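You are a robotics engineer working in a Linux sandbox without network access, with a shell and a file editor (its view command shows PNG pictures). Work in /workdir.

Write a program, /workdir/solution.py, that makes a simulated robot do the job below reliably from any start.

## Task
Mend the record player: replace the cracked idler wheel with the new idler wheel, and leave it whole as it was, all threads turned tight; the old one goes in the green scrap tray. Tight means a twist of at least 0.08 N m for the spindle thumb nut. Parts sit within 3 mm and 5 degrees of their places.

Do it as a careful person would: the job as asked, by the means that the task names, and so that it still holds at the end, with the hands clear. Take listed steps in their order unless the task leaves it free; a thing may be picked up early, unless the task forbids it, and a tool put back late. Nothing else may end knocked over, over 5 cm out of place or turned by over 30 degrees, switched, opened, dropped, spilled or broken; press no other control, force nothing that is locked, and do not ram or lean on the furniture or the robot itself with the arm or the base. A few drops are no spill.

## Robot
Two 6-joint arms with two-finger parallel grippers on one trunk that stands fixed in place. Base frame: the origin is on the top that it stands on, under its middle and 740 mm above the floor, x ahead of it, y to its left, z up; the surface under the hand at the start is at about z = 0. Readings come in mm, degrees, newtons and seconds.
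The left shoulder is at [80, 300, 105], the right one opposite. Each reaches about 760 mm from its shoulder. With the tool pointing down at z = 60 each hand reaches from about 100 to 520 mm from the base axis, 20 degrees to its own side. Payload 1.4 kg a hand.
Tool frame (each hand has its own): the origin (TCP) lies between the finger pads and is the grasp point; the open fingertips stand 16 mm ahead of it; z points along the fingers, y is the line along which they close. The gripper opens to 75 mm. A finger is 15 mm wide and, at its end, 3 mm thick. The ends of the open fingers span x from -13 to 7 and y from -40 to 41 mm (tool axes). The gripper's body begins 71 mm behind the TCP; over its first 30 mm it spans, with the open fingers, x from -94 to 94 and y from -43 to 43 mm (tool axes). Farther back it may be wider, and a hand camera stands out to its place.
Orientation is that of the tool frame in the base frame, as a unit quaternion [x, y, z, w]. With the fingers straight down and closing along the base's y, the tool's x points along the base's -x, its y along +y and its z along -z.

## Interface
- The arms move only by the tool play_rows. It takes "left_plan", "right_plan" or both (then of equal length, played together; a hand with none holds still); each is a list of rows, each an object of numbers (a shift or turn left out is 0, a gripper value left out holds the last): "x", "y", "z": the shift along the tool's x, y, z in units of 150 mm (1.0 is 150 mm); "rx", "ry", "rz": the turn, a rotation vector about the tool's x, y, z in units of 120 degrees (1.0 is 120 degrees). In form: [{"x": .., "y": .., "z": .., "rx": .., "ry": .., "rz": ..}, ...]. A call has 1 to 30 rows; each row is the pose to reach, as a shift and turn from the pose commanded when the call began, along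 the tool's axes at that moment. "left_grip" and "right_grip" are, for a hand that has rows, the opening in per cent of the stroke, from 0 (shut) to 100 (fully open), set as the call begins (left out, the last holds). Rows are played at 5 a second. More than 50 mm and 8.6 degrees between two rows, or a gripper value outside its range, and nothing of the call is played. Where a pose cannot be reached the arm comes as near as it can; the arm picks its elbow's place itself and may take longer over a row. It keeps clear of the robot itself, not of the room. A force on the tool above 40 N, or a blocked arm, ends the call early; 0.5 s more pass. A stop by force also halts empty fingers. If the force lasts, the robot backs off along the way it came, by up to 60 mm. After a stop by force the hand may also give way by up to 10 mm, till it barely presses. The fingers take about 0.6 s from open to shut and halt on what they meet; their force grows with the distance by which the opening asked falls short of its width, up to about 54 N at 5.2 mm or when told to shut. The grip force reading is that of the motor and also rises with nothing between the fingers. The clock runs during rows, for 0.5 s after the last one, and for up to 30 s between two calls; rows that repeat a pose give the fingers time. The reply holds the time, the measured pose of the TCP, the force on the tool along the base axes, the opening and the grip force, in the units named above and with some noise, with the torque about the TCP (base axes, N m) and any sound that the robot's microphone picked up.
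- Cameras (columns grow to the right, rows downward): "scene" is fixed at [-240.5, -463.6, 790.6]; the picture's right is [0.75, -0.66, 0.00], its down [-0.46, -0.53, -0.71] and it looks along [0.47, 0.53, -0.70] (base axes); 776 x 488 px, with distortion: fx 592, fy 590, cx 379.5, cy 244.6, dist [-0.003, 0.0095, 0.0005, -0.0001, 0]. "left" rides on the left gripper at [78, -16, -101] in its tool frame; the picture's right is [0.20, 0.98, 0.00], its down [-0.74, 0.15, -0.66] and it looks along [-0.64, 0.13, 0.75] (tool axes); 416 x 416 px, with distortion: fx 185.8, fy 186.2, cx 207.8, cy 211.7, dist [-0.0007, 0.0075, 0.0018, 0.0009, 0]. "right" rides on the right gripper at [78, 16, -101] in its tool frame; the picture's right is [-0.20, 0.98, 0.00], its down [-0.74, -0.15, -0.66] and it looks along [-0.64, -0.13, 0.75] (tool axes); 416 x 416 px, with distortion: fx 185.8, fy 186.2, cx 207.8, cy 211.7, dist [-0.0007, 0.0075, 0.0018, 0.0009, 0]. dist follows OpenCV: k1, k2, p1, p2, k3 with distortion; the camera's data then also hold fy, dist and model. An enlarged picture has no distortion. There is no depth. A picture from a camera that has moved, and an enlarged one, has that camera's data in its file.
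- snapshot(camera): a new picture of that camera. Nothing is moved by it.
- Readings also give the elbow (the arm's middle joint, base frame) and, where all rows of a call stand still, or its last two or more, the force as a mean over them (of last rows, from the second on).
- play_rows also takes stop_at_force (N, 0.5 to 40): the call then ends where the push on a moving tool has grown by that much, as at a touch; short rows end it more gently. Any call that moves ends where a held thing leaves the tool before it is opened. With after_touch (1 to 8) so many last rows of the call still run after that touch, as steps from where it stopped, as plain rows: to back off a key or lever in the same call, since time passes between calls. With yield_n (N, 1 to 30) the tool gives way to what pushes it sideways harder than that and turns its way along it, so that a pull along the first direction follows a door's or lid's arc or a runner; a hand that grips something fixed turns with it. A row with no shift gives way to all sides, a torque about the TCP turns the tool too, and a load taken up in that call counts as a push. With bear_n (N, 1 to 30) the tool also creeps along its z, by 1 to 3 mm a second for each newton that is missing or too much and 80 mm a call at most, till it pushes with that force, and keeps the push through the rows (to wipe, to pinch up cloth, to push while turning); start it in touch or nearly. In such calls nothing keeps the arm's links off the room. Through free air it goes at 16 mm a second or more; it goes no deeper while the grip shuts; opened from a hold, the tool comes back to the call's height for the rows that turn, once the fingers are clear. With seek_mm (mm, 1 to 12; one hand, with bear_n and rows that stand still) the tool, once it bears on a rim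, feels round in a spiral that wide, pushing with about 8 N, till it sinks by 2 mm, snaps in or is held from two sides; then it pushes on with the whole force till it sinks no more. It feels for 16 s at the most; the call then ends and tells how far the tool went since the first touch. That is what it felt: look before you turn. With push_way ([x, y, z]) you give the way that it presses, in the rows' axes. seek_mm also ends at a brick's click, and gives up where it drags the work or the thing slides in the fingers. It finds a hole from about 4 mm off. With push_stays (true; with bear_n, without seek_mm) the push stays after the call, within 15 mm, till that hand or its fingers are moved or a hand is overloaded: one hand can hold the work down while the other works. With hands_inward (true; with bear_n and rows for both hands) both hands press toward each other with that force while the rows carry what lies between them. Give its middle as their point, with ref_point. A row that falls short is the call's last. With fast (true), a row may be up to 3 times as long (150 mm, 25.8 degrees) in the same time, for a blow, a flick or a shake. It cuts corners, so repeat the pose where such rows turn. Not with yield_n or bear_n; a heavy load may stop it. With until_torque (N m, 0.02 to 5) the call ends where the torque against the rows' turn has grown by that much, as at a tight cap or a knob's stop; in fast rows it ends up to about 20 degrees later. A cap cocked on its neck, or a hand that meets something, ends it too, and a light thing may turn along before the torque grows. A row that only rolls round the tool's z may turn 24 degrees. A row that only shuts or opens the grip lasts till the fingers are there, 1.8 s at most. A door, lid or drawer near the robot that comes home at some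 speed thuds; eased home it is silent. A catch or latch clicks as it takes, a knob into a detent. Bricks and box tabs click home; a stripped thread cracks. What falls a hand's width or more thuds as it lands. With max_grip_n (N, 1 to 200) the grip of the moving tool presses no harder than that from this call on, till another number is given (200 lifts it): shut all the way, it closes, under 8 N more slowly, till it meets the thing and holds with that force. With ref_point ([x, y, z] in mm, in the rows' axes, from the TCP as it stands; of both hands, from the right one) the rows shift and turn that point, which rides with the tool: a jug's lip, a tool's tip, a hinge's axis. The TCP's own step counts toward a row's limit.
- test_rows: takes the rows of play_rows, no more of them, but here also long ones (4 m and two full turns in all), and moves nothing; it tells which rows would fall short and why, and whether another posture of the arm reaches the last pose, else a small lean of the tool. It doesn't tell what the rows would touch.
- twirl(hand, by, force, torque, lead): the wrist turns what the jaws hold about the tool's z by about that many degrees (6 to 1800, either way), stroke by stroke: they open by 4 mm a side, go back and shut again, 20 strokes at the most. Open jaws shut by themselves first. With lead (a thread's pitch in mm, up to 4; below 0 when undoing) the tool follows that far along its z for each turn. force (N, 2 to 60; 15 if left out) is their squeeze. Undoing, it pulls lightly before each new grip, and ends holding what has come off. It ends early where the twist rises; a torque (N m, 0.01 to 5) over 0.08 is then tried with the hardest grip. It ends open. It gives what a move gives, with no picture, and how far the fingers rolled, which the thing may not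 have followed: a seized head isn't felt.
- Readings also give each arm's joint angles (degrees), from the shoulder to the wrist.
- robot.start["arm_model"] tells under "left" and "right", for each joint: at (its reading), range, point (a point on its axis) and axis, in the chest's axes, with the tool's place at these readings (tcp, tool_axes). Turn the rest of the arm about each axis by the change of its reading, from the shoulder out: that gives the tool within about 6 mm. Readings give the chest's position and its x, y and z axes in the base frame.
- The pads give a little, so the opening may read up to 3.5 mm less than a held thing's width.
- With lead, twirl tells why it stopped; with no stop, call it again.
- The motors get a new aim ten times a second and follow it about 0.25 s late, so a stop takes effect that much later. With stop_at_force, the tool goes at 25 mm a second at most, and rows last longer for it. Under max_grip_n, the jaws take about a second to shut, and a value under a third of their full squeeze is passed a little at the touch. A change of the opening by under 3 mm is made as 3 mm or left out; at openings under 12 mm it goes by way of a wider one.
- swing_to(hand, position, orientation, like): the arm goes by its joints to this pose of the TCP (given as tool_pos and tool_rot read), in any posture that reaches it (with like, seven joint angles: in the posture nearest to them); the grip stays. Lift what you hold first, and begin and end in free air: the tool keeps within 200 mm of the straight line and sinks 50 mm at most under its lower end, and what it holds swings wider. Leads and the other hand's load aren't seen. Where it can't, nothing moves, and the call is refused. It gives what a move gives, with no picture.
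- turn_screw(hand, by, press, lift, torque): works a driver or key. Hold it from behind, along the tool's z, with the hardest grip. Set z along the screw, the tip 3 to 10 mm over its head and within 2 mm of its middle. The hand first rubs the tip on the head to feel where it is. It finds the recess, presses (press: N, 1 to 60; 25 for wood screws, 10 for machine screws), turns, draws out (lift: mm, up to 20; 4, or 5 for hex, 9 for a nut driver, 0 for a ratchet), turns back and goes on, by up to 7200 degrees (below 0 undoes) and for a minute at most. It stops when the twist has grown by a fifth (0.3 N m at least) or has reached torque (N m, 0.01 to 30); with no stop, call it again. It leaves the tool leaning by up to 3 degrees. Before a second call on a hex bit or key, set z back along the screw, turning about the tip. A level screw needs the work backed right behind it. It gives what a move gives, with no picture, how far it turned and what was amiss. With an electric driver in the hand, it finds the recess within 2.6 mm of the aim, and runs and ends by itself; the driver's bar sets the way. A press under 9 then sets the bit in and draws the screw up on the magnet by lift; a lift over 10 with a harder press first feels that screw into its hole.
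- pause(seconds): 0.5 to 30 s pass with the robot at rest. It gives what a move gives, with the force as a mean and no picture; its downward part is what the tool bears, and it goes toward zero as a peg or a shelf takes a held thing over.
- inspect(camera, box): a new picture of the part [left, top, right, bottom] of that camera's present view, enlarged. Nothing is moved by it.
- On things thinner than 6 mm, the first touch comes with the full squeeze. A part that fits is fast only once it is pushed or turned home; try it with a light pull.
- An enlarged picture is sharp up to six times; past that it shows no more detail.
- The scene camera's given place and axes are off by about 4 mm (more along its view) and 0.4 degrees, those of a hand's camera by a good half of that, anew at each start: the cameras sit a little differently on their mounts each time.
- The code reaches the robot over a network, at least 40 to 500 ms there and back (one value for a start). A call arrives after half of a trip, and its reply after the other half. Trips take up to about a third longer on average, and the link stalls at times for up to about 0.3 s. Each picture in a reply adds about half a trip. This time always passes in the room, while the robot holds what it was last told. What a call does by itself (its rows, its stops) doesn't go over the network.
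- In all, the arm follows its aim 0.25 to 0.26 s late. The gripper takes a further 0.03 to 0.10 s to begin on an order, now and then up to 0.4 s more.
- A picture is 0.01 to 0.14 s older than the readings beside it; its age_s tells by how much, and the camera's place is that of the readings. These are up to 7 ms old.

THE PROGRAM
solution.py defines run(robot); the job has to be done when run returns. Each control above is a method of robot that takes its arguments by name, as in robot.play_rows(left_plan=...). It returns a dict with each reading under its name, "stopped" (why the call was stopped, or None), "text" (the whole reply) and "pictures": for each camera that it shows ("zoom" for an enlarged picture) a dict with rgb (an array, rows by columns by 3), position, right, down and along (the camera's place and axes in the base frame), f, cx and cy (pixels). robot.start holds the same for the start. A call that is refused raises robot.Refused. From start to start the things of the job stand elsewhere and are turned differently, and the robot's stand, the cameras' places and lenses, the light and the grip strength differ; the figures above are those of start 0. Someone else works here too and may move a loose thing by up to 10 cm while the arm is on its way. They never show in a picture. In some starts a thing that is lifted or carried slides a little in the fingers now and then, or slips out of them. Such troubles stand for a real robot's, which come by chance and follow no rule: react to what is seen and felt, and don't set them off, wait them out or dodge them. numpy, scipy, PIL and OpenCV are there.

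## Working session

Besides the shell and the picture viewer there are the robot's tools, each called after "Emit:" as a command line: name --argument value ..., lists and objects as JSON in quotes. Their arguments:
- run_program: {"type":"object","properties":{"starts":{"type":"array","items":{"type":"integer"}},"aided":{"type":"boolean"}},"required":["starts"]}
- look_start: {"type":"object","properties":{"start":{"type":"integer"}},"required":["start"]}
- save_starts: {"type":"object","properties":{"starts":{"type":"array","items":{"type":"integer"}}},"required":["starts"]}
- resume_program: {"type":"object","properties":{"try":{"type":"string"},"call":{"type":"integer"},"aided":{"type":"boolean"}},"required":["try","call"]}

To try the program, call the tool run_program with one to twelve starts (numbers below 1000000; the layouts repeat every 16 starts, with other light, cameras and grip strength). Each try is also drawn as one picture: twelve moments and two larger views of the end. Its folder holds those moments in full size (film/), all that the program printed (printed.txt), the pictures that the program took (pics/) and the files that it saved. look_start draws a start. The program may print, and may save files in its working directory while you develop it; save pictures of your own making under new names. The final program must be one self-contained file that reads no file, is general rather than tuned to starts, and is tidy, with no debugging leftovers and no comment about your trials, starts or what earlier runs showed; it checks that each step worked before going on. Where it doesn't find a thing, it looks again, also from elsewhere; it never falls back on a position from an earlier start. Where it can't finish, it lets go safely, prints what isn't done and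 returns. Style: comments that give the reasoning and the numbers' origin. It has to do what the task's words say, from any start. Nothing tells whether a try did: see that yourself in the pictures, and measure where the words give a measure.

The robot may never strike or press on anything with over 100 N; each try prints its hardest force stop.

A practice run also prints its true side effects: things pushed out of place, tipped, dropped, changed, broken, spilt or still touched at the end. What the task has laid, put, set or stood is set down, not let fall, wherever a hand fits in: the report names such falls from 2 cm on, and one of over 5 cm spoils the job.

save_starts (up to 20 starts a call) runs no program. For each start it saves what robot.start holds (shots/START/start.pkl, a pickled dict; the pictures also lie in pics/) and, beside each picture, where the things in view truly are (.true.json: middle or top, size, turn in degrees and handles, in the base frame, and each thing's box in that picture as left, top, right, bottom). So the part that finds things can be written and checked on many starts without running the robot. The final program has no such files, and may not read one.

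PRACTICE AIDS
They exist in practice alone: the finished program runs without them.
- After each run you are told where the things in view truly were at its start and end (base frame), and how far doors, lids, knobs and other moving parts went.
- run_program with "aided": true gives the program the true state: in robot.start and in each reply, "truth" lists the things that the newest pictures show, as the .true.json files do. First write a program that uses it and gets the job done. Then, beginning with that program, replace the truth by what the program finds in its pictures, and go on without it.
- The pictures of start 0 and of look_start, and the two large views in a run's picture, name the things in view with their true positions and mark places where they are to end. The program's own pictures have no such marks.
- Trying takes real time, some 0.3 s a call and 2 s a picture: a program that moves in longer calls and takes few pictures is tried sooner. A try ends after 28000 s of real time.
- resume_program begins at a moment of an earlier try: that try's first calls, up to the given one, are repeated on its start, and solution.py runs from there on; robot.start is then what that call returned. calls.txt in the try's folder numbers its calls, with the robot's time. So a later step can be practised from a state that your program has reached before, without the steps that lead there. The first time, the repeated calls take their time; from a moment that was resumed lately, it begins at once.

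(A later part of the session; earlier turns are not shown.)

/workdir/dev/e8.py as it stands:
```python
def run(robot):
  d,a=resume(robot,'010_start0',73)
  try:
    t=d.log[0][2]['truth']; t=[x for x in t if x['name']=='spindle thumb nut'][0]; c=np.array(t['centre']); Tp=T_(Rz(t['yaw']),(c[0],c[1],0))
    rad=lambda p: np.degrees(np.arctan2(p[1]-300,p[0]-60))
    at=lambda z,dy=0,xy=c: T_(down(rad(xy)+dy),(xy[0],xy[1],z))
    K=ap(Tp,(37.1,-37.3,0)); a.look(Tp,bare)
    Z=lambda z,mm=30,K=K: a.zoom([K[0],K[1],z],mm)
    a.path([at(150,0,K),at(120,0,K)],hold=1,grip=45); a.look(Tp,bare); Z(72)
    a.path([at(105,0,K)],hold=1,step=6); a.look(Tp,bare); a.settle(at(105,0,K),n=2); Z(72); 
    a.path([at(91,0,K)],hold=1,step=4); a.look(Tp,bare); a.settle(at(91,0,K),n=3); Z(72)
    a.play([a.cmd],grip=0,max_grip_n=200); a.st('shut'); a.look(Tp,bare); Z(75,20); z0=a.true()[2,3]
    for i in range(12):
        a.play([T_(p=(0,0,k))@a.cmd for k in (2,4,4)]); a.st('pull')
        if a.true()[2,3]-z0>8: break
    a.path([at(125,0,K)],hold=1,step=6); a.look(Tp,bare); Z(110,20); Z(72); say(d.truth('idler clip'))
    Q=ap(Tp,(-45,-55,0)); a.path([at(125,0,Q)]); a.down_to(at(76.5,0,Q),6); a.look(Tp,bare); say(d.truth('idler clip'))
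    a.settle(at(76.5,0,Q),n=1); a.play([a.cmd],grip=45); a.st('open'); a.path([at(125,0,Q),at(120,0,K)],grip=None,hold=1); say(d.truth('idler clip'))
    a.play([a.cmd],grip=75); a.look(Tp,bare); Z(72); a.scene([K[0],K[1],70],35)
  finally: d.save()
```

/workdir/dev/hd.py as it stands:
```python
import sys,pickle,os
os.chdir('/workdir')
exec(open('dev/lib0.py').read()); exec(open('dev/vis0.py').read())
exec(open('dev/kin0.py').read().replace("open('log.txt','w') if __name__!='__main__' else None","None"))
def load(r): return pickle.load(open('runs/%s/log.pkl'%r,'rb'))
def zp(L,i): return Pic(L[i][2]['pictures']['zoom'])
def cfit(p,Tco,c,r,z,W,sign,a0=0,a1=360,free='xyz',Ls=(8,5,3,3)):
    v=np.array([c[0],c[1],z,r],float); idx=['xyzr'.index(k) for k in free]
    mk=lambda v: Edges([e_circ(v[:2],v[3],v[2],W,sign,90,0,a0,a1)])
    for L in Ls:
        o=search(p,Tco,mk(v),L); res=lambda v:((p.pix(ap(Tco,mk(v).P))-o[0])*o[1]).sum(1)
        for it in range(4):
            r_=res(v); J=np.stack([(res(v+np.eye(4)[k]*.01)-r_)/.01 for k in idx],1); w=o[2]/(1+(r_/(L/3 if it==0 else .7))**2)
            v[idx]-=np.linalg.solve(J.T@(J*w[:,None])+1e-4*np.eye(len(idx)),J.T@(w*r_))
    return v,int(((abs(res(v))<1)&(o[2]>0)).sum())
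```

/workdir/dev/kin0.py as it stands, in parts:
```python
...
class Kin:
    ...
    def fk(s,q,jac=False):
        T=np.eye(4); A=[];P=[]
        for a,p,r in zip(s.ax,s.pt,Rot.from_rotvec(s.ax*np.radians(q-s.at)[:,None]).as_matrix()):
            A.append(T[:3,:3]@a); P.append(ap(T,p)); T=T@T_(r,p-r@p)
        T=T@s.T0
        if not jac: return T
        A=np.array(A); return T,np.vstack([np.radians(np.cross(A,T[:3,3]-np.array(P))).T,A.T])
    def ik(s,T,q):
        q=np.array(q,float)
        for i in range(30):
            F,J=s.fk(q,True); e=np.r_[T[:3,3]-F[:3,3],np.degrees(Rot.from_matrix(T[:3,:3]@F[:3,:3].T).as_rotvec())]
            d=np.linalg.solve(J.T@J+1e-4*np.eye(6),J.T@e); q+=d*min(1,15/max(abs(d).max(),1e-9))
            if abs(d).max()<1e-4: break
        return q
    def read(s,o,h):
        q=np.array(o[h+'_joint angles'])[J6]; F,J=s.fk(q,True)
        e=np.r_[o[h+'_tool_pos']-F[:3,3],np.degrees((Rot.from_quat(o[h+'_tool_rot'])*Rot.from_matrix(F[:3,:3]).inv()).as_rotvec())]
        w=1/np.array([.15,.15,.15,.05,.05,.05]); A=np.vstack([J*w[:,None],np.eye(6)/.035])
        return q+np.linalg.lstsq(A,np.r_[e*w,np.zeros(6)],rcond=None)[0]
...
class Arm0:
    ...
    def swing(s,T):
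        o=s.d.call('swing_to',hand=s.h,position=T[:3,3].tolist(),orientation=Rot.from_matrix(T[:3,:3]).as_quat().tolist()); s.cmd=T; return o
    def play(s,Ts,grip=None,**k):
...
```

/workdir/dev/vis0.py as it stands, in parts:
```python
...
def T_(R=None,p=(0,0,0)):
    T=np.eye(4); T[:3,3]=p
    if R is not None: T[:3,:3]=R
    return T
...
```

View /workdir/m.png

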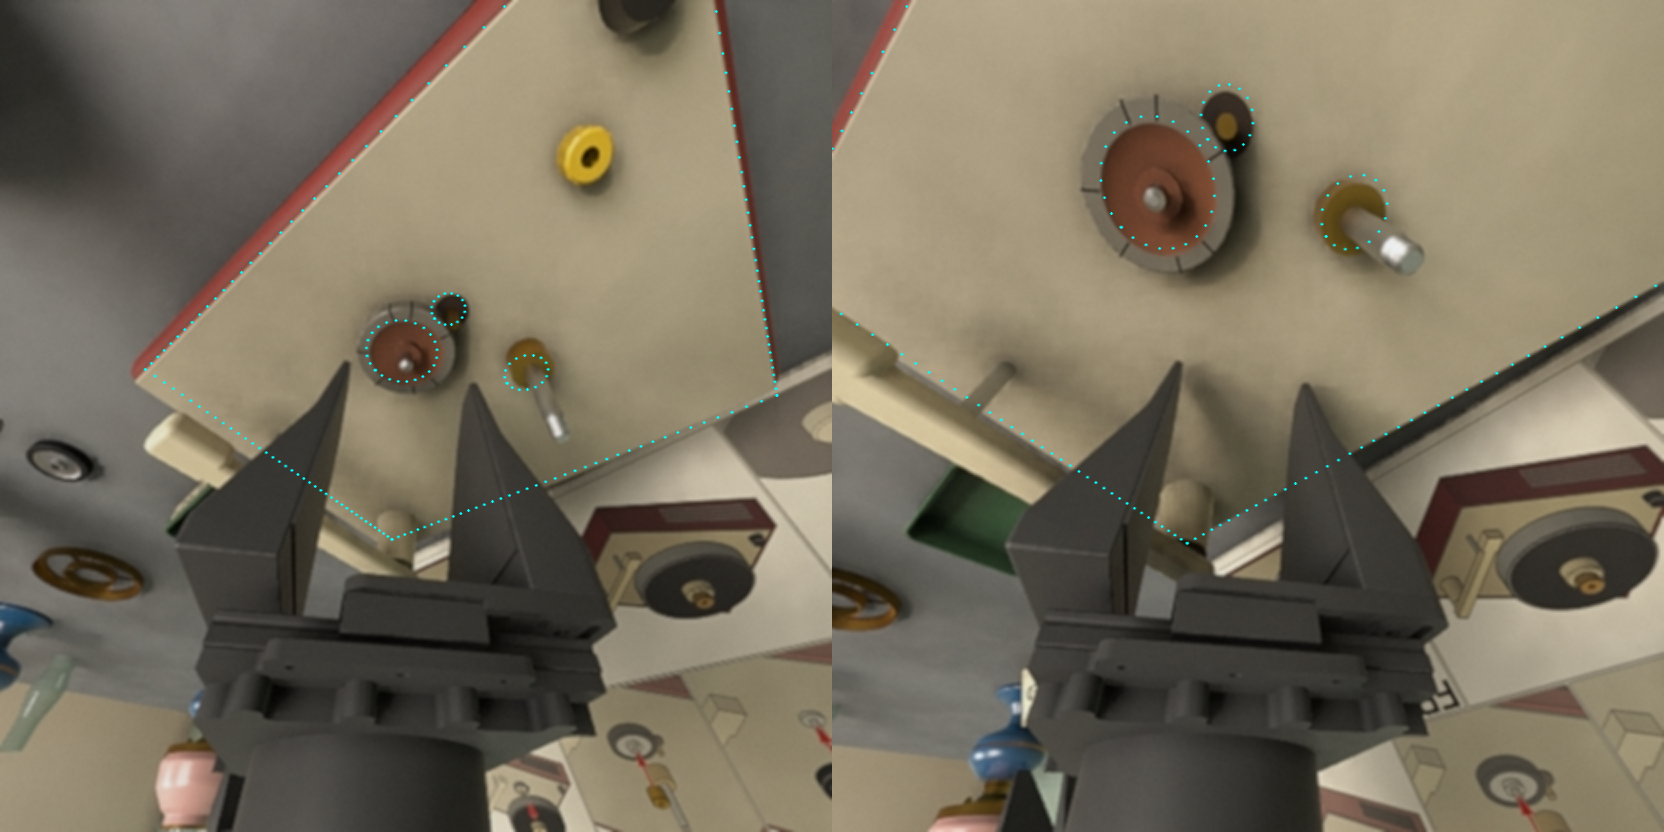

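```bash
cd /workdir && mkdir -p src && cat > src/a_geometry.py <<'EOF'
"""Mend the record player: put the new idler wheel in and the cracked one into the scrap tray.

Order of work, from the leaflet: thumb nut off, platter off, idler clip off, wheels changed,
then clip, platter and nut back on.  The left hand does nut, platter and clip; the right hand,
on whose side the new wheel and the tray stand, changes the wheels.

The arms' readings are millimetres and degrees off, so they only serve to get near.  Each grasp
and each fit is steered by the hand's own camera, which sees fingers, part and player at once.
Units are mm, degrees and newtons; a pose is a 4 x 4 matrix; a part's origin is the middle of
its underside.
"""
import cv2
import numpy as np
from scipy.spatial import ConvexHull
from scipy.spatial.transform import Rotation

inv = np.linalg.inv
norm = np.linalg.norm


class Trouble(Exception):
    """The job cannot go on."""


class Setback(Exception):
    """A step failed in a way that looking again and repeating it can mend."""


# ----------------------------------------------------------------------------- geometry

def twist(six):
    """The pose for a shift and a rotation vector."""
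    pose = np.eye(4)
    pose[:3, :3] = Rotation.from_rotvec(np.array(six[3:], float), degrees=True).as_matrix()
    pose[:3, 3] = six[:3]
    return pose


def untwist(pose):
    return np.r_[pose[:3, 3], Rotation.from_matrix(pose[:3, :3]).as_rotvec(degrees=True)]


def frame(x=0, y=0, z=0, yaw=0):
    return twist([x, y, z, 0, 0, yaw])


def from_axes(axes, position):
    pose = np.eye(4)
    pose[:3, :3] = Rotation.from_matrix(np.transpose(axes)).as_matrix()
    pose[:3, 3] = position
    return pose


def apply(pose, points):
    return np.asarray(points, float) @ pose[:3, :3].T + pose[:3, 3]


def bearing(vector):
    return np.degrees(np.arctan2(vector[1], vector[0]))


def wrap(angle):
    return (angle + 180) % 360 - 180


def slope(pose):
    """The angle between the pose's z and the vertical."""
    return np.degrees(np.arccos(np.clip(pose[2, 2], -1, 1)))


def ring(radius, z, angles, centre=(0, 0)):
    a = np.radians(angles)
    return np.c_[centre[0] + radius * np.cos(a), centre[1] + radius * np.sin(a), np.full(len(a), z)]


class Solid:
    """A convex body that can hide things from a camera or be in the hand's way."""

    def __init__(self, corners):
        self.corners = np.array(corners, float)
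        self.planes = np.unique(ConvexHull(self.corners).equations.round(6), axis=0)

    @classmethod
    def box(cls, xs, ys, zs):
        return cls([(x, y, z) for x in xs for y in ys for z in zs])

    @classmethod
    def drum(cls, radius, zs, centre=(0, 0)):
        return cls(np.vstack([ring(radius, z, np.arange(0, 360, 18), centre) for z in zs]))

    def moved(self, pose):
        return Solid(apply(pose, self.corners))

    def distance(self, points):
        """Negative inside; outside it errs on the short side."""
        return (points @ self.planes[:, :3].T + self.planes[:, 3]).max(-1)

    def hides(self, points, eye):
        start = points @ self.planes[:, :3].T + self.planes[:, 3]
        gain = self.planes[:, :3] @ eye + self.planes[:, 3] - start
        cross = -start / np.where(np.abs(gain) < 1e-9, 1e-9, gain)
        enters = np.where(gain <= -1e-9, cross, 0).max(1)
        leaves = np.where(gain > -1e-9, cross, 1).min(1)
        return np.maximum(enters, 0) < np.minimum(leaves, 1)


EOF
cat > src/b_vision.py <<'EOF'
# ------------------------------------------------------------------------------- vision

# Mixes of red, green and blue that are higher inside an edge than outside it.
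LIGHT = np.array([0.25, 0.6, 0.15])
DARK = -LIGHT
YELLOW = np.array([0.6, 0.4, -1.0])
BROWN = np.array([1.0, -1.0, 0.0])
GREEN = np.array([-0.6, 1.0, -0.4])


class Picture:
    """A picture and its pinhole.  All that are measured in come from inspect, without distortion."""

    def __init__(self, shot):
        self.pose = from_axes([shot["right"], shot["down"], shot["along"]], shot["position"])
        self.focal = np.array([shot["f"], shot.get("fy", shot["f"])])
        self.centre = np.array([shot["cx"], shot["cy"]]) - 0.5  # array indices name pixel middles
        self.size = np.array(shot["rgb"].shape[1::-1])
        self.image = cv2.GaussianBlur(shot["rgb"].astype(np.float32), (0, 0), 0.8)

    def pixels(self, points):
        return points[..., :2] / np.maximum(points[..., 2:], 1e-3) * self.focal + self.centre

    def shows(self, pixels):
        return ((pixels > 3) & (pixels < self.size - 4)).all(-1)

    def colours(self, pixels):
        at = np.clip(pixels, -9, 9999).astype(np.float32)
        return cv2.remap(self.image, at[..., 0], at[..., 1], cv2.INTER_LINEAR,
                         borderMode=cv2.BORDER_REPLICATE)


# An edge list has a row for each sample: point, direction along, direction outward, colour mix.

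def arc(radius, z, mix, count, span=(0, 360), centre=(0, 0)):
    angles = span[0] + (np.arange(count) + 0.5) * (span[1] - span[0]) / count
    return np.stack([ring(radius, z, angles, centre), ring(1, 0, angles + 90), ring(1, 0, angles),
                     np.tile(mix, (count, 1))], 1)


def line(start, end, outward, mix, count):
    along = np.subtract(end, start)
    points = start + along * ((np.arange(count) + 0.5) / count)[:, None]
    return np.stack(np.broadcast_arrays(points, along / norm(along), np.array(outward), mix), 1)


def silhouette(eye, bottom, top, mix, count, centre=(0, 0)):
    """Outline of an upright drum from above: near side of its foot, far side of its top.

    bottom and top are (radius, height); returns those two arcs."""
    away = eye[:2] - centre
    toward = bearing(away)
    half = np.degrees(np.arccos(min(1, bottom[0] / norm(away))))
    near = arc(*bottom, mix, int(count * half / 180), (toward - 0.85 * half, toward + 0.85 * half), centre)
    far = arc(*top, mix, count - len(near), (toward + 1.1 * half, toward + 360 - 1.1 * half), centre)
    return [near, far]


def match(picture, pose, edges, reach):
    """Looks across each edge, `reach` pixels either way, for a step in its colour mix.

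    Returns where the steps are, the directions of search and a weight from their strength."""
    point, along, outward, mix = edges.transpose(1, 0, 2)
    pixel = picture.pixels(apply(pose, point))
    tangent = picture.pixels(apply(pose, point + 0.1 * along)) - pixel
    tangent /= norm(tangent, axis=1, keepdims=True) + 1e-12
    normal = tangent[:, ::-1] * [-1, 1]
    out = picture.pixels(apply(pose, point + 0.1 * outward)) - pixel
    normal *= np.sign((out * normal).sum(1, keepdims=True))
    steps = np.arange(-reach - 1, reach + 1.01, 0.5)
    across = pixel[:, None] + steps[:, None] * normal[:, None]
    # Three parallel profiles average the grain out.
    profile = sum(picture.colours(across + side * tangent[:, None]) for side in (-1.5, 0, 1.5)) / 3
    profile = (profile * mix[:, None]).sum(2)
    drop, steps = profile[:, :-2] - profile[:, 2:], steps[1:-1]
    peak = np.zeros(drop.shape, bool)
    peak[:, 1:-1] = (drop[:, 1:-1] >= drop[:, :-2]) & (drop[:, 1:-1] > drop[:, 2:])
    best = (drop * peak * np.exp(-0.5 * (steps / (0.8 * reach)) ** 2)).argmax(1).clip(1, len(steps) - 2)
    rows = np.arange(len(best))
    before, top, after = (drop[rows, best + k] for k in (-1, 0, 1))
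    shift = steps[best] + 0.25 * np.clip((before - after) / np.minimum(before - 2 * top + after, -1e-6), -1, 1)
    # A step of 2 grey levels stands out of the grain; from 10 on all steps are equally sure.
    weight = np.where(peak[rows, best] & (top > 2), np.minimum(top / 10, 1), 0)
    return pixel + shift[:, None] * normal, normal, weight


def fit(picture, guess, outline, blockers, spread, reaches):
    """Refines a thing's pose in the camera's frame until its edges lie on those in the picture.

    outline(eye) lists the edges seen from a place, blockers are solids in the camera's frame,
    spread says how far each of the six coordinates may be from the guess, and reaches are the
    widths of search in turn.  Returns the pose and the share of the edges in view that it meets."""
    pose, stiffness = guess, np.diag(1 / np.square(spread))
    for reach in reaches:
        edges = np.vstack(outline(inv(pose)[:3, 3]))
        seen = apply(pose, edges[:, 0])
        in_view = (seen[:, 2] > 20) & picture.shows(picture.pixels(seen))
        for solid in blockers:
            in_view &= ~solid.hides(seen, np.zeros(3))
        edges = edges[in_view]
        if len(edges) < 20:
            return guess, 0.0
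        found, normal, strength = match(picture, pose, edges, reach)

        def misses(trial):
            return ((picture.pixels(apply(trial, edges[:, 0])) - found) * normal).sum(1)

        for scale in (reach / 2, reach / 4, reach / 6, reach / 6):
            miss = misses(pose)
            change = np.stack([misses(pose @ twist(step)) - miss for step in 0.01 * np.eye(6)], 1) / 0.01
            weight = strength / (1 + (miss / max(scale, 0.5)) ** 2) ** 2  # false matches fade out
            pull = change.T @ (weight * miss) + stiffness @ untwist(inv(guess) @ pose)
            pose = pose @ twist(-np.linalg.solve(change.T @ (change * weight[:, None]) + stiffness, pull))
    return pose, np.mean((np.abs(misses(pose)) < max(1.0, reach / 3)) & (strength > 0))


def scan(picture, view, marks, gap, places, yaws, blockers=()):
    """Coarse search: tries a thing at each place and yaw.  Returns the poses with their scores.

    view takes base points to the camera's frame.  The score, at most 1, is the mean contrast
    across the marks, sampled `gap` mm inside and outside.  Taken between logarithms it depends on
    neither exposure nor colour cast; a ratio of e^0.4 = 1.5 counts in full."""
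    scores = []
    for yaw in yaws:
        turned = marks[:, :3] @ frame(yaw=yaw)[:3, :3].T
        sides = [picture.pixels(apply(view, places[:, None] + turned[:, 0] + side * turned[:, 2]))
                 for side in (-gap, gap)]
        ratio = np.log((picture.colours(sides[0]) + 6) / (picture.colours(sides[1]) + 6))
        contrast = np.clip((ratio * marks[:, 3]).sum(2) / 0.4, -1, 1)
        scores.append((contrast * picture.shows(sides[0]) * picture.shows(sides[1])).mean(1))
    scores = np.array(scores)
    best, turns = scores.max(0), np.asarray(yaws)[scores.argmax(0)]
    found = []
    while len(found) < 3 and best.max() > 0:
        k = best.argmax()
        found.append((frame(*places[k], turns[k]), best[k]))
        best = np.where(norm(places - places[k], axis=1) < 15, 0, best)
    return found


EOF
cat > dev/ba.py <<'EOF'
import os,pickle; os.chdir('/workdir')
exec(open('src/a_geometry.py').read()); exec(open('src/b_vision.py').read())
np.set_printoptions(precision=2,suppress=True,linewidth=200)
def load(r): return pickle.load(open('runs/%s/log.pkl'%r,'rb'))
def visible(p,T,E,bl):
    s=apply(T,E[:,0]); m=(s[:,2]>20)&p.shows(p.pixels(s))
    for b in bl: m&=~b.hides(s,np.zeros(3))
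    return m
def bundle(views,model,P,free,reaches=(5,3,3),spread=(20,20,20,5,5,5),verbose=True):
    """views: dict(p=[pictures],T,bl); model(P,eye,view)->list of edge arrays (fixed counts for a given eye)"""
    from scipy.optimize import least_squares
    for v in views: v.setdefault('T0',v['T'])
    for reach in reaches:
        obs=[]
        for v in views:
            eye=inv(v['T'])[:3,3]; Es=model(P,eye,v); E=np.vstack(Es); K=np.concatenate([[k]*len(e) for k,e in enumerate(Es)]); o=[]
            for p in v['p']:
                m=visible(p,v['T'],E,v['bl'])
                if m.any(): o.append((p,m,*match(p,v['T'],E[m],reach)))
            obs.append((eye,K,o))
        def res(P,v,T,ob):
            E=np.vstack(model(P,ob[0],v))[:,0]
            return np.concatenate([((p.pixels(apply(T,E[m]))-f)*n).sum(1) for p,m,f,n,w in ob[2]])
        for it in range(3):
            n=len(free); H=np.eye(n+6*len(views))*1e-3; g=np.zeros(len(H))
            for i,(v,ob) in enumerate(zip(views,obs)):
                r=res(P,v,v['T'],ob); J=[(res({**P,k:P[k]+1e-3},v,v['T'],ob)-r)/1e-3 if len(res({**P,k:P[k]+1e-3},v,v['T'],ob))==len(r) else 0*r for k in free]+[(res(P,v,v['T']@twist(s),ob)-r)/.01 for s in .01*np.eye(6)]
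                J=np.array(J).T; w=np.concatenate([o[4] for o in ob[2]])/(1+(r/(reach/3 if it==0 else .6))**2)**2
                ix=np.r_[0:n,n+6*i:n+6*i+6]; H[np.ix_(ix,ix)]+=J.T@(J*w[:,None]); g[ix]+=J.T@(w*r)
                S=1/np.square(v.get('spread',spread)); H[ix[n:],ix[n:]]+=S; g[ix[n:]]+=S*untwist(inv(v['T0'])@v['T'])
            d=-np.linalg.solve(H,g)
            P={**P,**{k:P[k]+d[j] for j,k in enumerate(free)}}
            for i,v in enumerate(views): v['T']=v['T']@twist(d[n+6*i:n+6*i+6])
    sd=np.sqrt(np.diag(inv(H)))*.3
    print(' '.join('%s=%.2f(%.2f)'%(k,P[k],sd[j]) for j,k in enumerate(free)))
    if verbose:
      for v,ob in zip(views,obs):
        r=res(P,v,v['T'],ob); K=np.concatenate([ob[1][o[1]] for o in ob[2]]); w=np.concatenate([o[4] for o in ob[2]])
        print(v['id'],' '.join('%d:%d/%d%+.1f'%(k,((K==k)&(w>0)&(abs(r)<1)).sum(),(K==k).sum(),np.median(r[K==k])) for k in np.unique(K)))
    return P
def overlay(p,T,E,bl,k=2,reach=3):
    im=cv2.resize(p.image.clip(0,255).astype(np.uint8),None,fx=k,fy=k,interpolation=cv2.INTER_CUBIC); E=E[visible(p,T,E,bl)]
    if len(E):
      f,n,w=match(p,T,E,reach); uv=p.pixels(apply(T,E[:,0]))
      for u,a,b,c in zip(uv,f,n,w): cv2.circle(im,tuple(np.round(((u+.5)*k-.5)*16).astype(int)),7*k,(0,255,0) if c>0 and abs((u-a)@b)<1 else (255,0,255),-1,cv2.LINE_AA,4)
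    return im
def save(ims,cols=2,f='m.png'):
    ims=list(ims)
    while len(ims)%cols: ims.append(ims[0]*0)
    cv2.imwrite(f,np.vstack([np.hstack(ims[i:i+cols]) for i in range(0,len(ims),cols)])[...,::-1])
def fingers(w,pad=1.5):
    out=[Solid([(x,s*(w/2+y),z) for z,xs,ys in ((16+pad,(-6-pad,7+pad),(-pad,3+pad)),(-62,(-72-pad,8+pad),(-pad,28+pad)),(-75,(-72-pad,8+pad),(-pad,28+pad))) for x in xs for y in ys]) for s in (1,-1)]
    return out+[Solid.box((-90,8),(-52,52),(-58,-150))]
EOF
cat > dev/g10.py <<'EOF'
exec(open('/workdir/dev/ba.py').read())
L=load('012_start0'); views=[]
def width(i): return [o for n,kw,o in L[:i+1] if 'left_tool_pos' in o][-1]['left_gripper_width']
def model(P,eye,v):
    z=P['dz'];x0,x1,y0,y1=P['x0'],P['x1'],P['y0'],P['y1']
    es=[line((x0+4,y0,z),(x1-4,y0,z),(0,-1,0),LIGHT,60),line((x0+4,y1,z),(x1-4,y1,z),(0,1,0),LIGHT,60),line((x0,y0+4,z),(x0,y1-4,z),(-1,0,0),LIGHT,48),line((x1,y0+4,z),(x1,y1-4,z),(1,0,0),LIGHT,48)]
    es+=[np.vstack(silhouette(eye,(P['br'],z),(P['br'],P['bz']),np.array([0,-.3,-.7]),36,(P['bx'],P['by'])))]
    es+=[arc(P['mr'],P['mz'],DARK,24,(60,300),(P['mx'],P['my'])), arc(15,P['wz'],BROWN,48,(0,360),(P['px'],P['py']))]
    es+=[np.vstack(silhouette(eye,(P['kr0'],z),(P['kr1'],P['kz']),DARK,30,(P['kx'],P['ky'])))]
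    return es
P=dict(dz=57.8,x0=-88,x1=152,y0=-99,y1=91,br=9,bz=70,bx=0,by=0,mr=7,mz=58.3,mx=14.2,my=-37.6,px=38.2,py=-37.5,wz=69,kr0=9,kr1=8,kz=70,kx=-70,ky=-80)
ARM=[Solid.box((113,139),(-92,86),(80,101)),Solid.box((110,142),(52,84),(57,85)),Solid.drum(4,(71,113)),Solid.drum(3.2,(59,74),(14.2,-37.6))]
for i,js in ((71,[72]),(76,[77]),(79,[]),(84,[]),(90,[91]),(97,[99]),(103,[]),(108,[109]),(112,[]),(156,[]),(158,[]),(160,[]),(162,[]),(164,[]),(168,[])):
    o=L[i][2]; T=o['Tco']; p=Picture(o['pictures']['zoom'])
    if i>110:
        last=[o for n,kw,o in L[:i+1] if 'left_tool_pos' in o][-1]
        exec(open('dev/kin0.py').read().split('def row')[0]); Rot=Rotation; ap=apply; T_=lambda R,p: from_axes(R.T,p)
        k=Kin(L[0][2]['arm_model']['left'],np.array([0,0,105.])); T=o['Tct']@inv(k.fk(k.read(last,'left')+L[107][2]['dq']))@frame(266,98,0,-96)
    bl=[s.moved(o['Tct']) for s in fingers(width(i))]+[s.moved(T) for s in ARM+([Solid.drum(8,(72,83),(38.2,-37.5))] if i<92 else [])]
    T,q=fit(p,T,lambda e:model(P,e,None),bl,(4,4,4,1,1,1),(8,5,3,3))
    views.append(dict(id=i,p=[p]+[Picture(L[j][2]['pictures']['zoom']) for j in js],T=T,bl=bl,Tct=o['Tct']))
P=bundle(views,model,P,['br','bz','bx','by','mr','mz','mx','my','px','py','wz','kr0','kr1','kz','kx','ky','x1'],reaches=(6,4,3,3))
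for v in views: print(v['id'],(inv(v['T'])@v['Tct'])[:3,3],(inv(v['T'])@v['Tct'])[:2,2]*57.3)
save([overlay(v['p'][0],v['T'],np.vstack(model(P,inv(v['T'])[:3,3],v)),v['bl']) for v in (views[8],views[12])])
EOF
python3 dev/g10.py
```

```text
br=8.99(0.03) bz=69.97(0.14) bx=0.00(0.05) by=0.51(0.05) mr=7.09(0.01) mz=58.14(0.09) mx=14.63(0.05) my=-37.59(0.03) px=38.08(0.06) py=-37.48(0.03) wz=68.78(0.08) kr0=9.43(0.06) kr1=9.48(0.12) kz=63.22(0.33) kx=-72.10(0.07) ky=-81.24(0.06) x1=152.02(0.24)
71 0:48/48-0.0 1:66/66-0.1 2:42/42-0.1 4:58/58+0.1 5:48/48+0.1 6:79/79+0.0 7:8/15+0.4
76 0:52/52+0.1 1:28/30+0.1 2:42/42-0.0 3:1/1-0.0 4:30/30+0.2 5:34/38-0.2 6:78/80+0.1 7:11/18+0.2
79 0:52/52-0.1 1:23/29-0.0 2:42/42-0.0 3:1/1+0.2 4:29/29+0.2 5:20/20+0.2 6:39/39+0.3 7:12/17-0.1
84 0:50/50-0.0 1:28/28+0.0 2:40/41+0.0 3:1/1+0.5 4:29/29+0.1 5:21/21+0.2 6:33/33+0.1 7:8/12+0.2
90 0:50/50-0.0 1:28/34+0.0 2:39/40+0.0 3:1/1-0.2 4:29/29+0.2 5:20/22+0.3 6:42/50+0.0 7:7/12+0.6
97 0:52/52+0.0 1:36/36-0.1 2:42/42-0.0 3:1/1-0.1 4:29/29+0.2 5:35/38+0.0 6:94/96+0.1 7:9/16+0.6
103 0:60/60-0.0 1:1/4+2.1 2:48/48-0.0 3:19/19-0.0 4:8/8+0.1 5:2/3+0.8 6:14/25+1.0 7:25/30-0.1
108 0:50/50+0.1 1:33/33+0.1 2:41/41+0.0 3:1/1-0.1 4:28/30+0.2 5:35/40-0.1 6:93/96+0.0 7:9/12+0.5
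112 0:49/49-0.0 1:25/29+0.1 2:40/40-0.0 3:2/2+0.1 4:30/30+0.2 5:20/20+0.3 6:48/48+0.2 7:7/11+0.7
156 0:10/10+0.0 1:32/36-0.0 4:28/29-0.1 5:24/24+0.0 6:48/48-0.1
158 1:31/36-0.0 4:28/30-0.1 5:24/24+0.0 6:48/48-0.0
160 1:32/36-0.0 4:28/29-0.1 5:24/24+0.1 6:48/48-0.1
162 1:31/36-0.0 4:28/29-0.1 5:24/24+0.1 6:48/48-0.1
164 1:31/36+0.0 4:29/29-0.1 5:24/24+0.1 6:48/48-0.1
168 1:31/36+0.0 4:29/29-0.1 5:24/24+0.1 6:48/48-0.0
71 [  0.52   1.42 150.73] [0.42 0.07]
76 [ 39.21 -39.82 116.69] [-0.65 -0.03]
79 [ 36.44 -40.06 103.95] [0.12 0.13]
84 [ 36.52 -36.59  90.1 ] [ 0.01 -0.02]
90 [ 38.97 -37.11  90.47] [ 0.07 -0.06]
97 [ 38.7  -37.22 125.28] [-0.07 -0.11]
103 [-48.23 -60.7   75.66] [1.01 0.37]
108 [ 40.29 -33.92 118.96] [-0.57  0.07]
112 [ 39.33 -34.8  102.09] [-0.55  0.26]
156 [61.54 25.2  80.38] [-4.01 -1.05]
158 [59.05 29.17 76.39] [-0.59  0.79]
160 [58.93 28.85 75.52] [-0.34  1.02]
162 [58.88 28.79 75.55] [-0.17  1.15]
164 [58.81 28.66 75.58] [0.17 1.42]
168 [58.7  28.64 75.48] [0.39 1.41]
```

View /workdir/m.png

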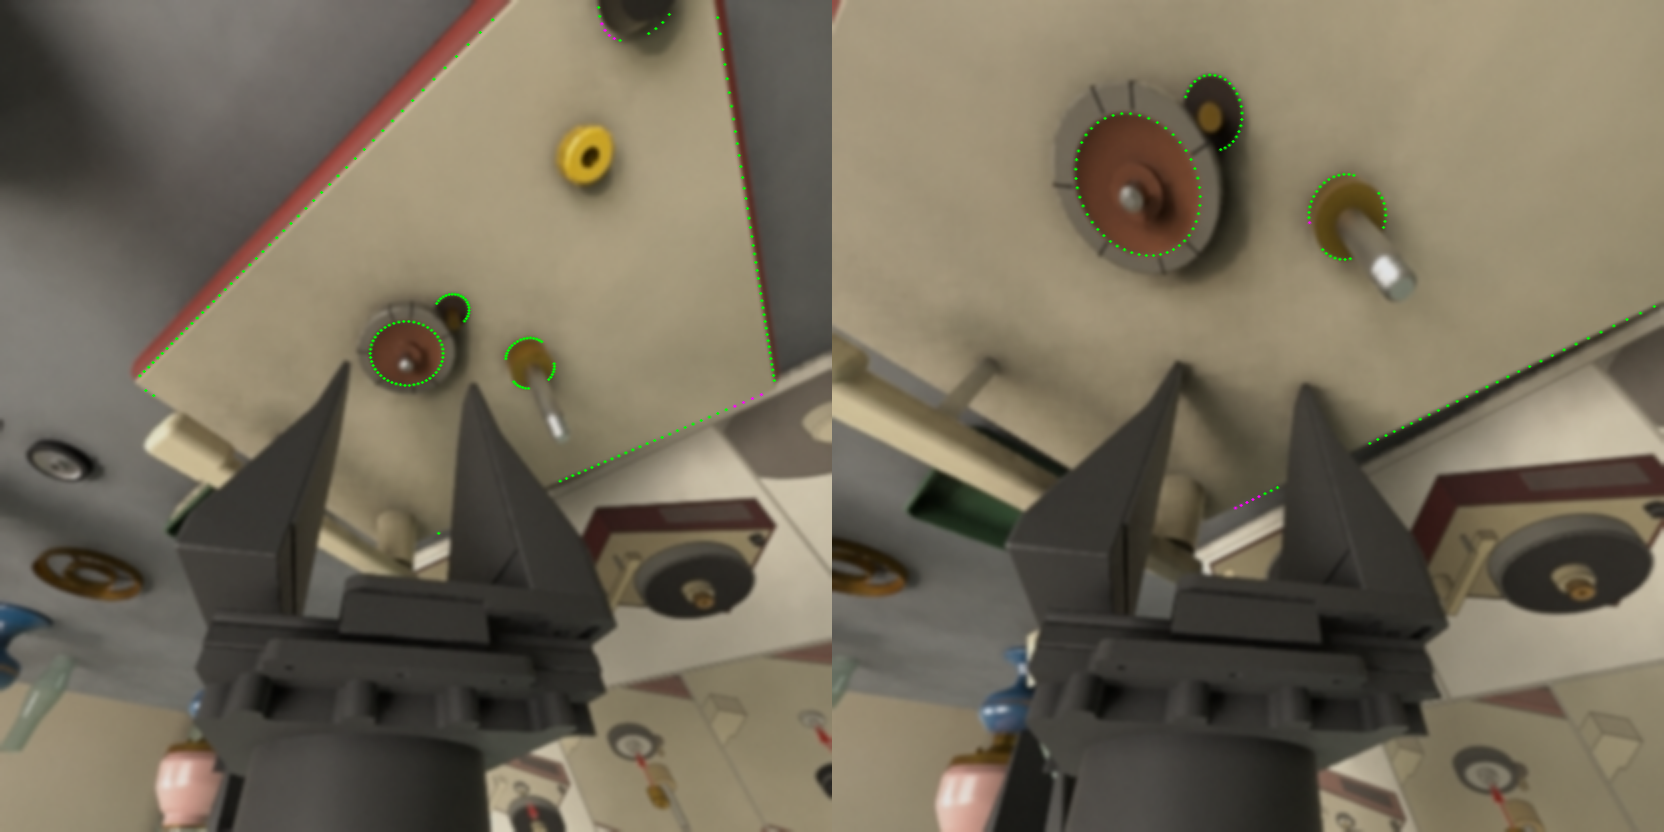

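```bash
cd /workdir
python3 - <<'EOF'
exec(open('/workdir/dev/ba.py').read())
ims=[]
for r,n in (('010_start0',(47,51)),('008_start0',None),('007_start0',None)):
    try: L=load(r)
    except Exception as e: print(e); continue
    idx=n or [i for i,(c,k,o) in enumerate(L) if c=='inspect' and k['camera']=='left' and list(k['box'])!=[0,0,416,416]][1:4]
    for i in idx:
        im=L[i][2]['pictures']['zoom']['rgb'].copy(); cv2.putText(im,r[:3]+':%d'%i,(4,16),0,.5,(255,255,0)); ims.append(im)
save(ims[:8],4)
EOF
```

```text
(no output)
```

View /workdir/m.png

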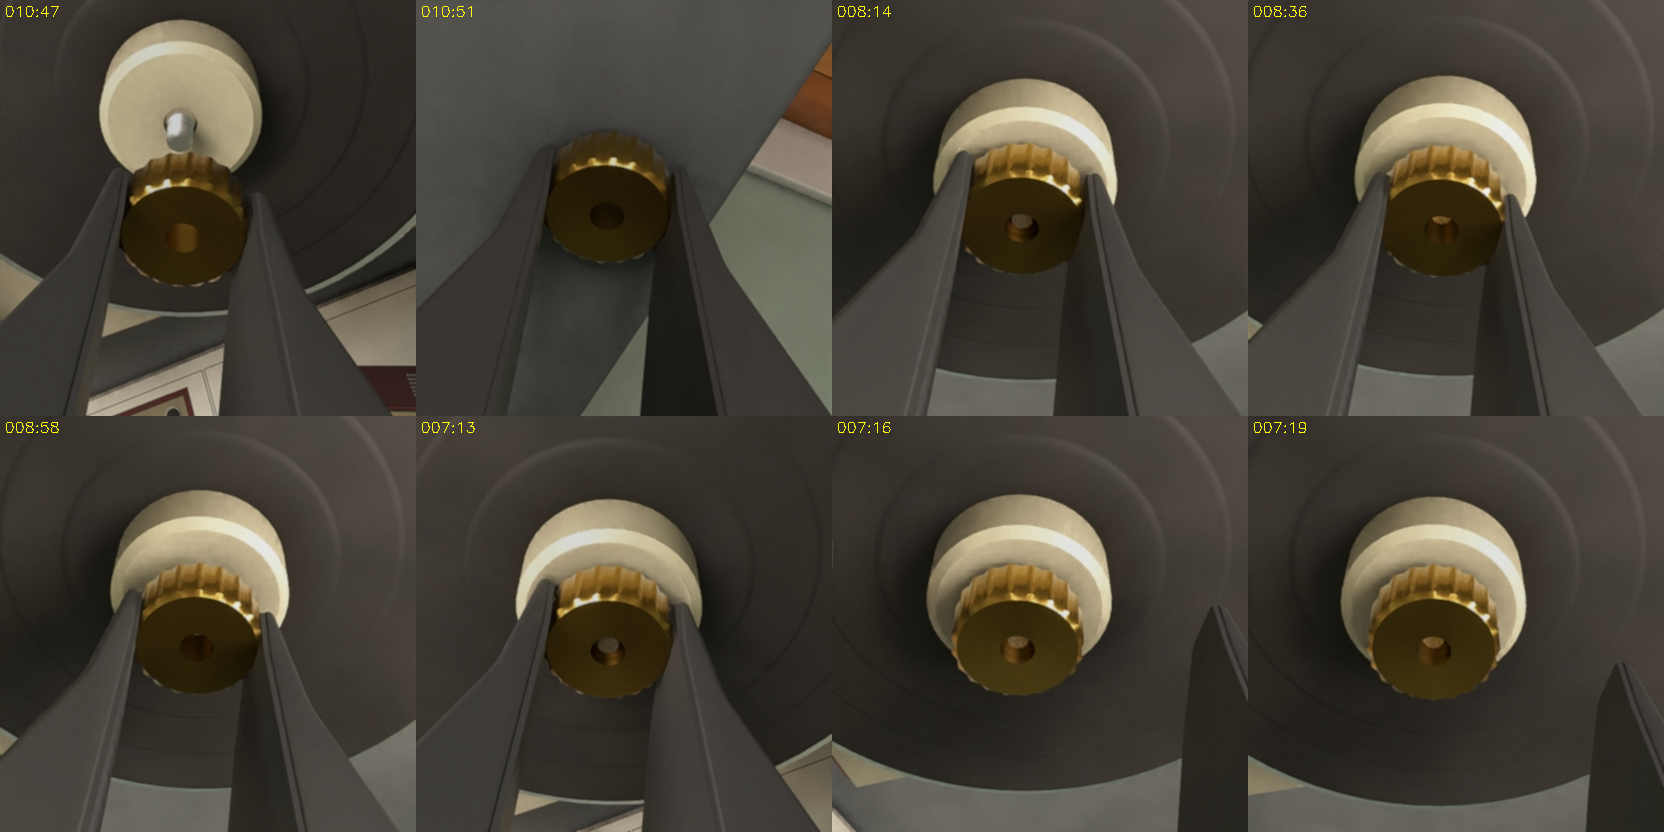

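```bash
cd /workdir && cat > dev/g11.py <<'EOF'
exec(open('/workdir/dev/hd.py').read())
L=load('012_start0'); k=Kin(L[0][2]['arm_model']['left'],np.array([0,0,105.])); E=[];Tq=[]
for n,kw,o in L:
    if 'cmd' in o and not o['stopped']:
        q=k.read(o,'left'); F,J=k.fk(q,True); J=J.copy(); J[:3]*=57.3/1000
        E.append(k.ik(o['cmd'],q)-q); Tq.append(J.T@np.r_[o['left_wrist_force'],o['left_wrist_torque']])
E=np.array(E);Tq=np.array(Tq); np.set_printoptions(precision=3)
for j in range(6):
    A=np.c_[E[:,j],np.ones(len(E))]; c=np.linalg.lstsq(A,Tq[:,j],rcond=None)[0]; print(j,'Nm/deg',c,'res',np.std(A@c-Tq[:,j]),'range',E[:,j].min(),E[:,j].max())
import glob
for r in sorted(glob.glob('runs/00[1-8]*/log.pkl')):
    L=pickle.load(open(r,'rb')); w=75
    s=[]
    for i,(n,kw,o) in enumerate(L):
        w=o.get('left_gripper_width',w)
        if n=='inspect' and list(kw['box'])!=[0,0,416,416] and kw['camera']!='scene' and i<9: s.append((i,kw['camera'],[int(x) for x in kw['box']],w))
    if s: print(r,s)
EOF
python3 dev/g11.py | cut -c1-250 | head -20
```

```text
0 Nm/deg [-0.531 -0.02 ] res 0.1812384291144368 range -0.8200854161494231 0.4965748305118609
1 Nm/deg [-0.274 -0.293] res 0.7179650535353475 range -1.6676212729756799 1.821370711259739
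2 Nm/deg [-1.24  -0.024] res 0.4896458724011909 range -1.9690383105636755 2.010168750006045
3 Nm/deg [ 0.125 -0.201] res 0.588046935474938 range -3.150342350334519 2.003598657269407
4 Nm/deg [0.004 0.009] res 0.13706675605437865 range -0.8952143659912934 1.4426809526956816
5 Nm/deg [0.02  0.003] res 0.07247996694735286 range -4.882114376250584 4.0576882902927025
runs/006_start0/log.pkl [(4, 'left', [133, 150, 283, 300], 75.0), (5, 'right', [133, 150, 283, 300], 75.0), (7, 'left', [133, 150, 283, 300], 40.9), (8, 'right', [133, 150, 283, 300], 40.9)]
runs/006_start1/log.pkl [(4, 'left', [133, 150, 283, 300], 75.1), (5, 'right', [133, 150, 283, 300], 75.1), (7, 'left', [133, 150, 283, 300], 40.9), (8, 'right', [133, 150, 283, 300], 40.9)]
runs/006_start2/log.pkl [(4, 'left', [133, 150, 283, 300], 74.9), (5, 'right', [133, 150, 283, 300], 74.9), (7, 'left', [133, 150, 283, 300], 40.9), (8, 'right', [133, 150, 283, 300], 40.9)]
runs/006_start4/log.pkl [(4, 'left', [133, 150, 283, 300], 74.9), (5, 'right', [133, 150, 283, 300], 74.9), (7, 'left', [133, 150, 283, 300], 41.0), (8, 'right', [133, 150, 283, 300], 41.0)]
runs/006_start5/log.pkl [(4, 'left', [133, 150, 283, 300], 74.9), (5, 'right', [133, 150, 283, 300], 74.9), (7, 'left', [133, 150, 283, 300], 40.9), (8, 'right', [133, 150, 283, 300], 40.9)]
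runs/006_start6/log.pkl [(4, 'left', [133, 150, 283, 300], 74.9), (5, 'right', [133, 150, 283, 300], 74.9), (7, 'left', [133, 150, 283, 300], 41.0), (8, 'right', [133, 150, 283, 300], 41.0)]
runs/006_start7/log.pkl [(4, 'left', [133, 150, 283, 300], 75.1), (5, 'right', [133, 150, 283, 300], 75.1), (7, 'left', [133, 150, 283, 300], 40.9), (8, 'right', [133, 150, 283, 300], 40.9)]
runs/006_start9/log.pkl [(4, 'left', [133, 150, 283, 300], 74.9), (5, 'right', [133, 150, 283, 300], 74.9), (7, 'left', [133, 150, 283, 300], 40.9), (8, 'right', [133, 150, 283, 300], 40.9)]
runs/007_start0/log.pkl [(3, 'left', [133, 150, 283, 300], 40.9)]
runs/008_start0/log.pkl [(3, 'left', [133, 150, 283, 300], 40.9)]
```

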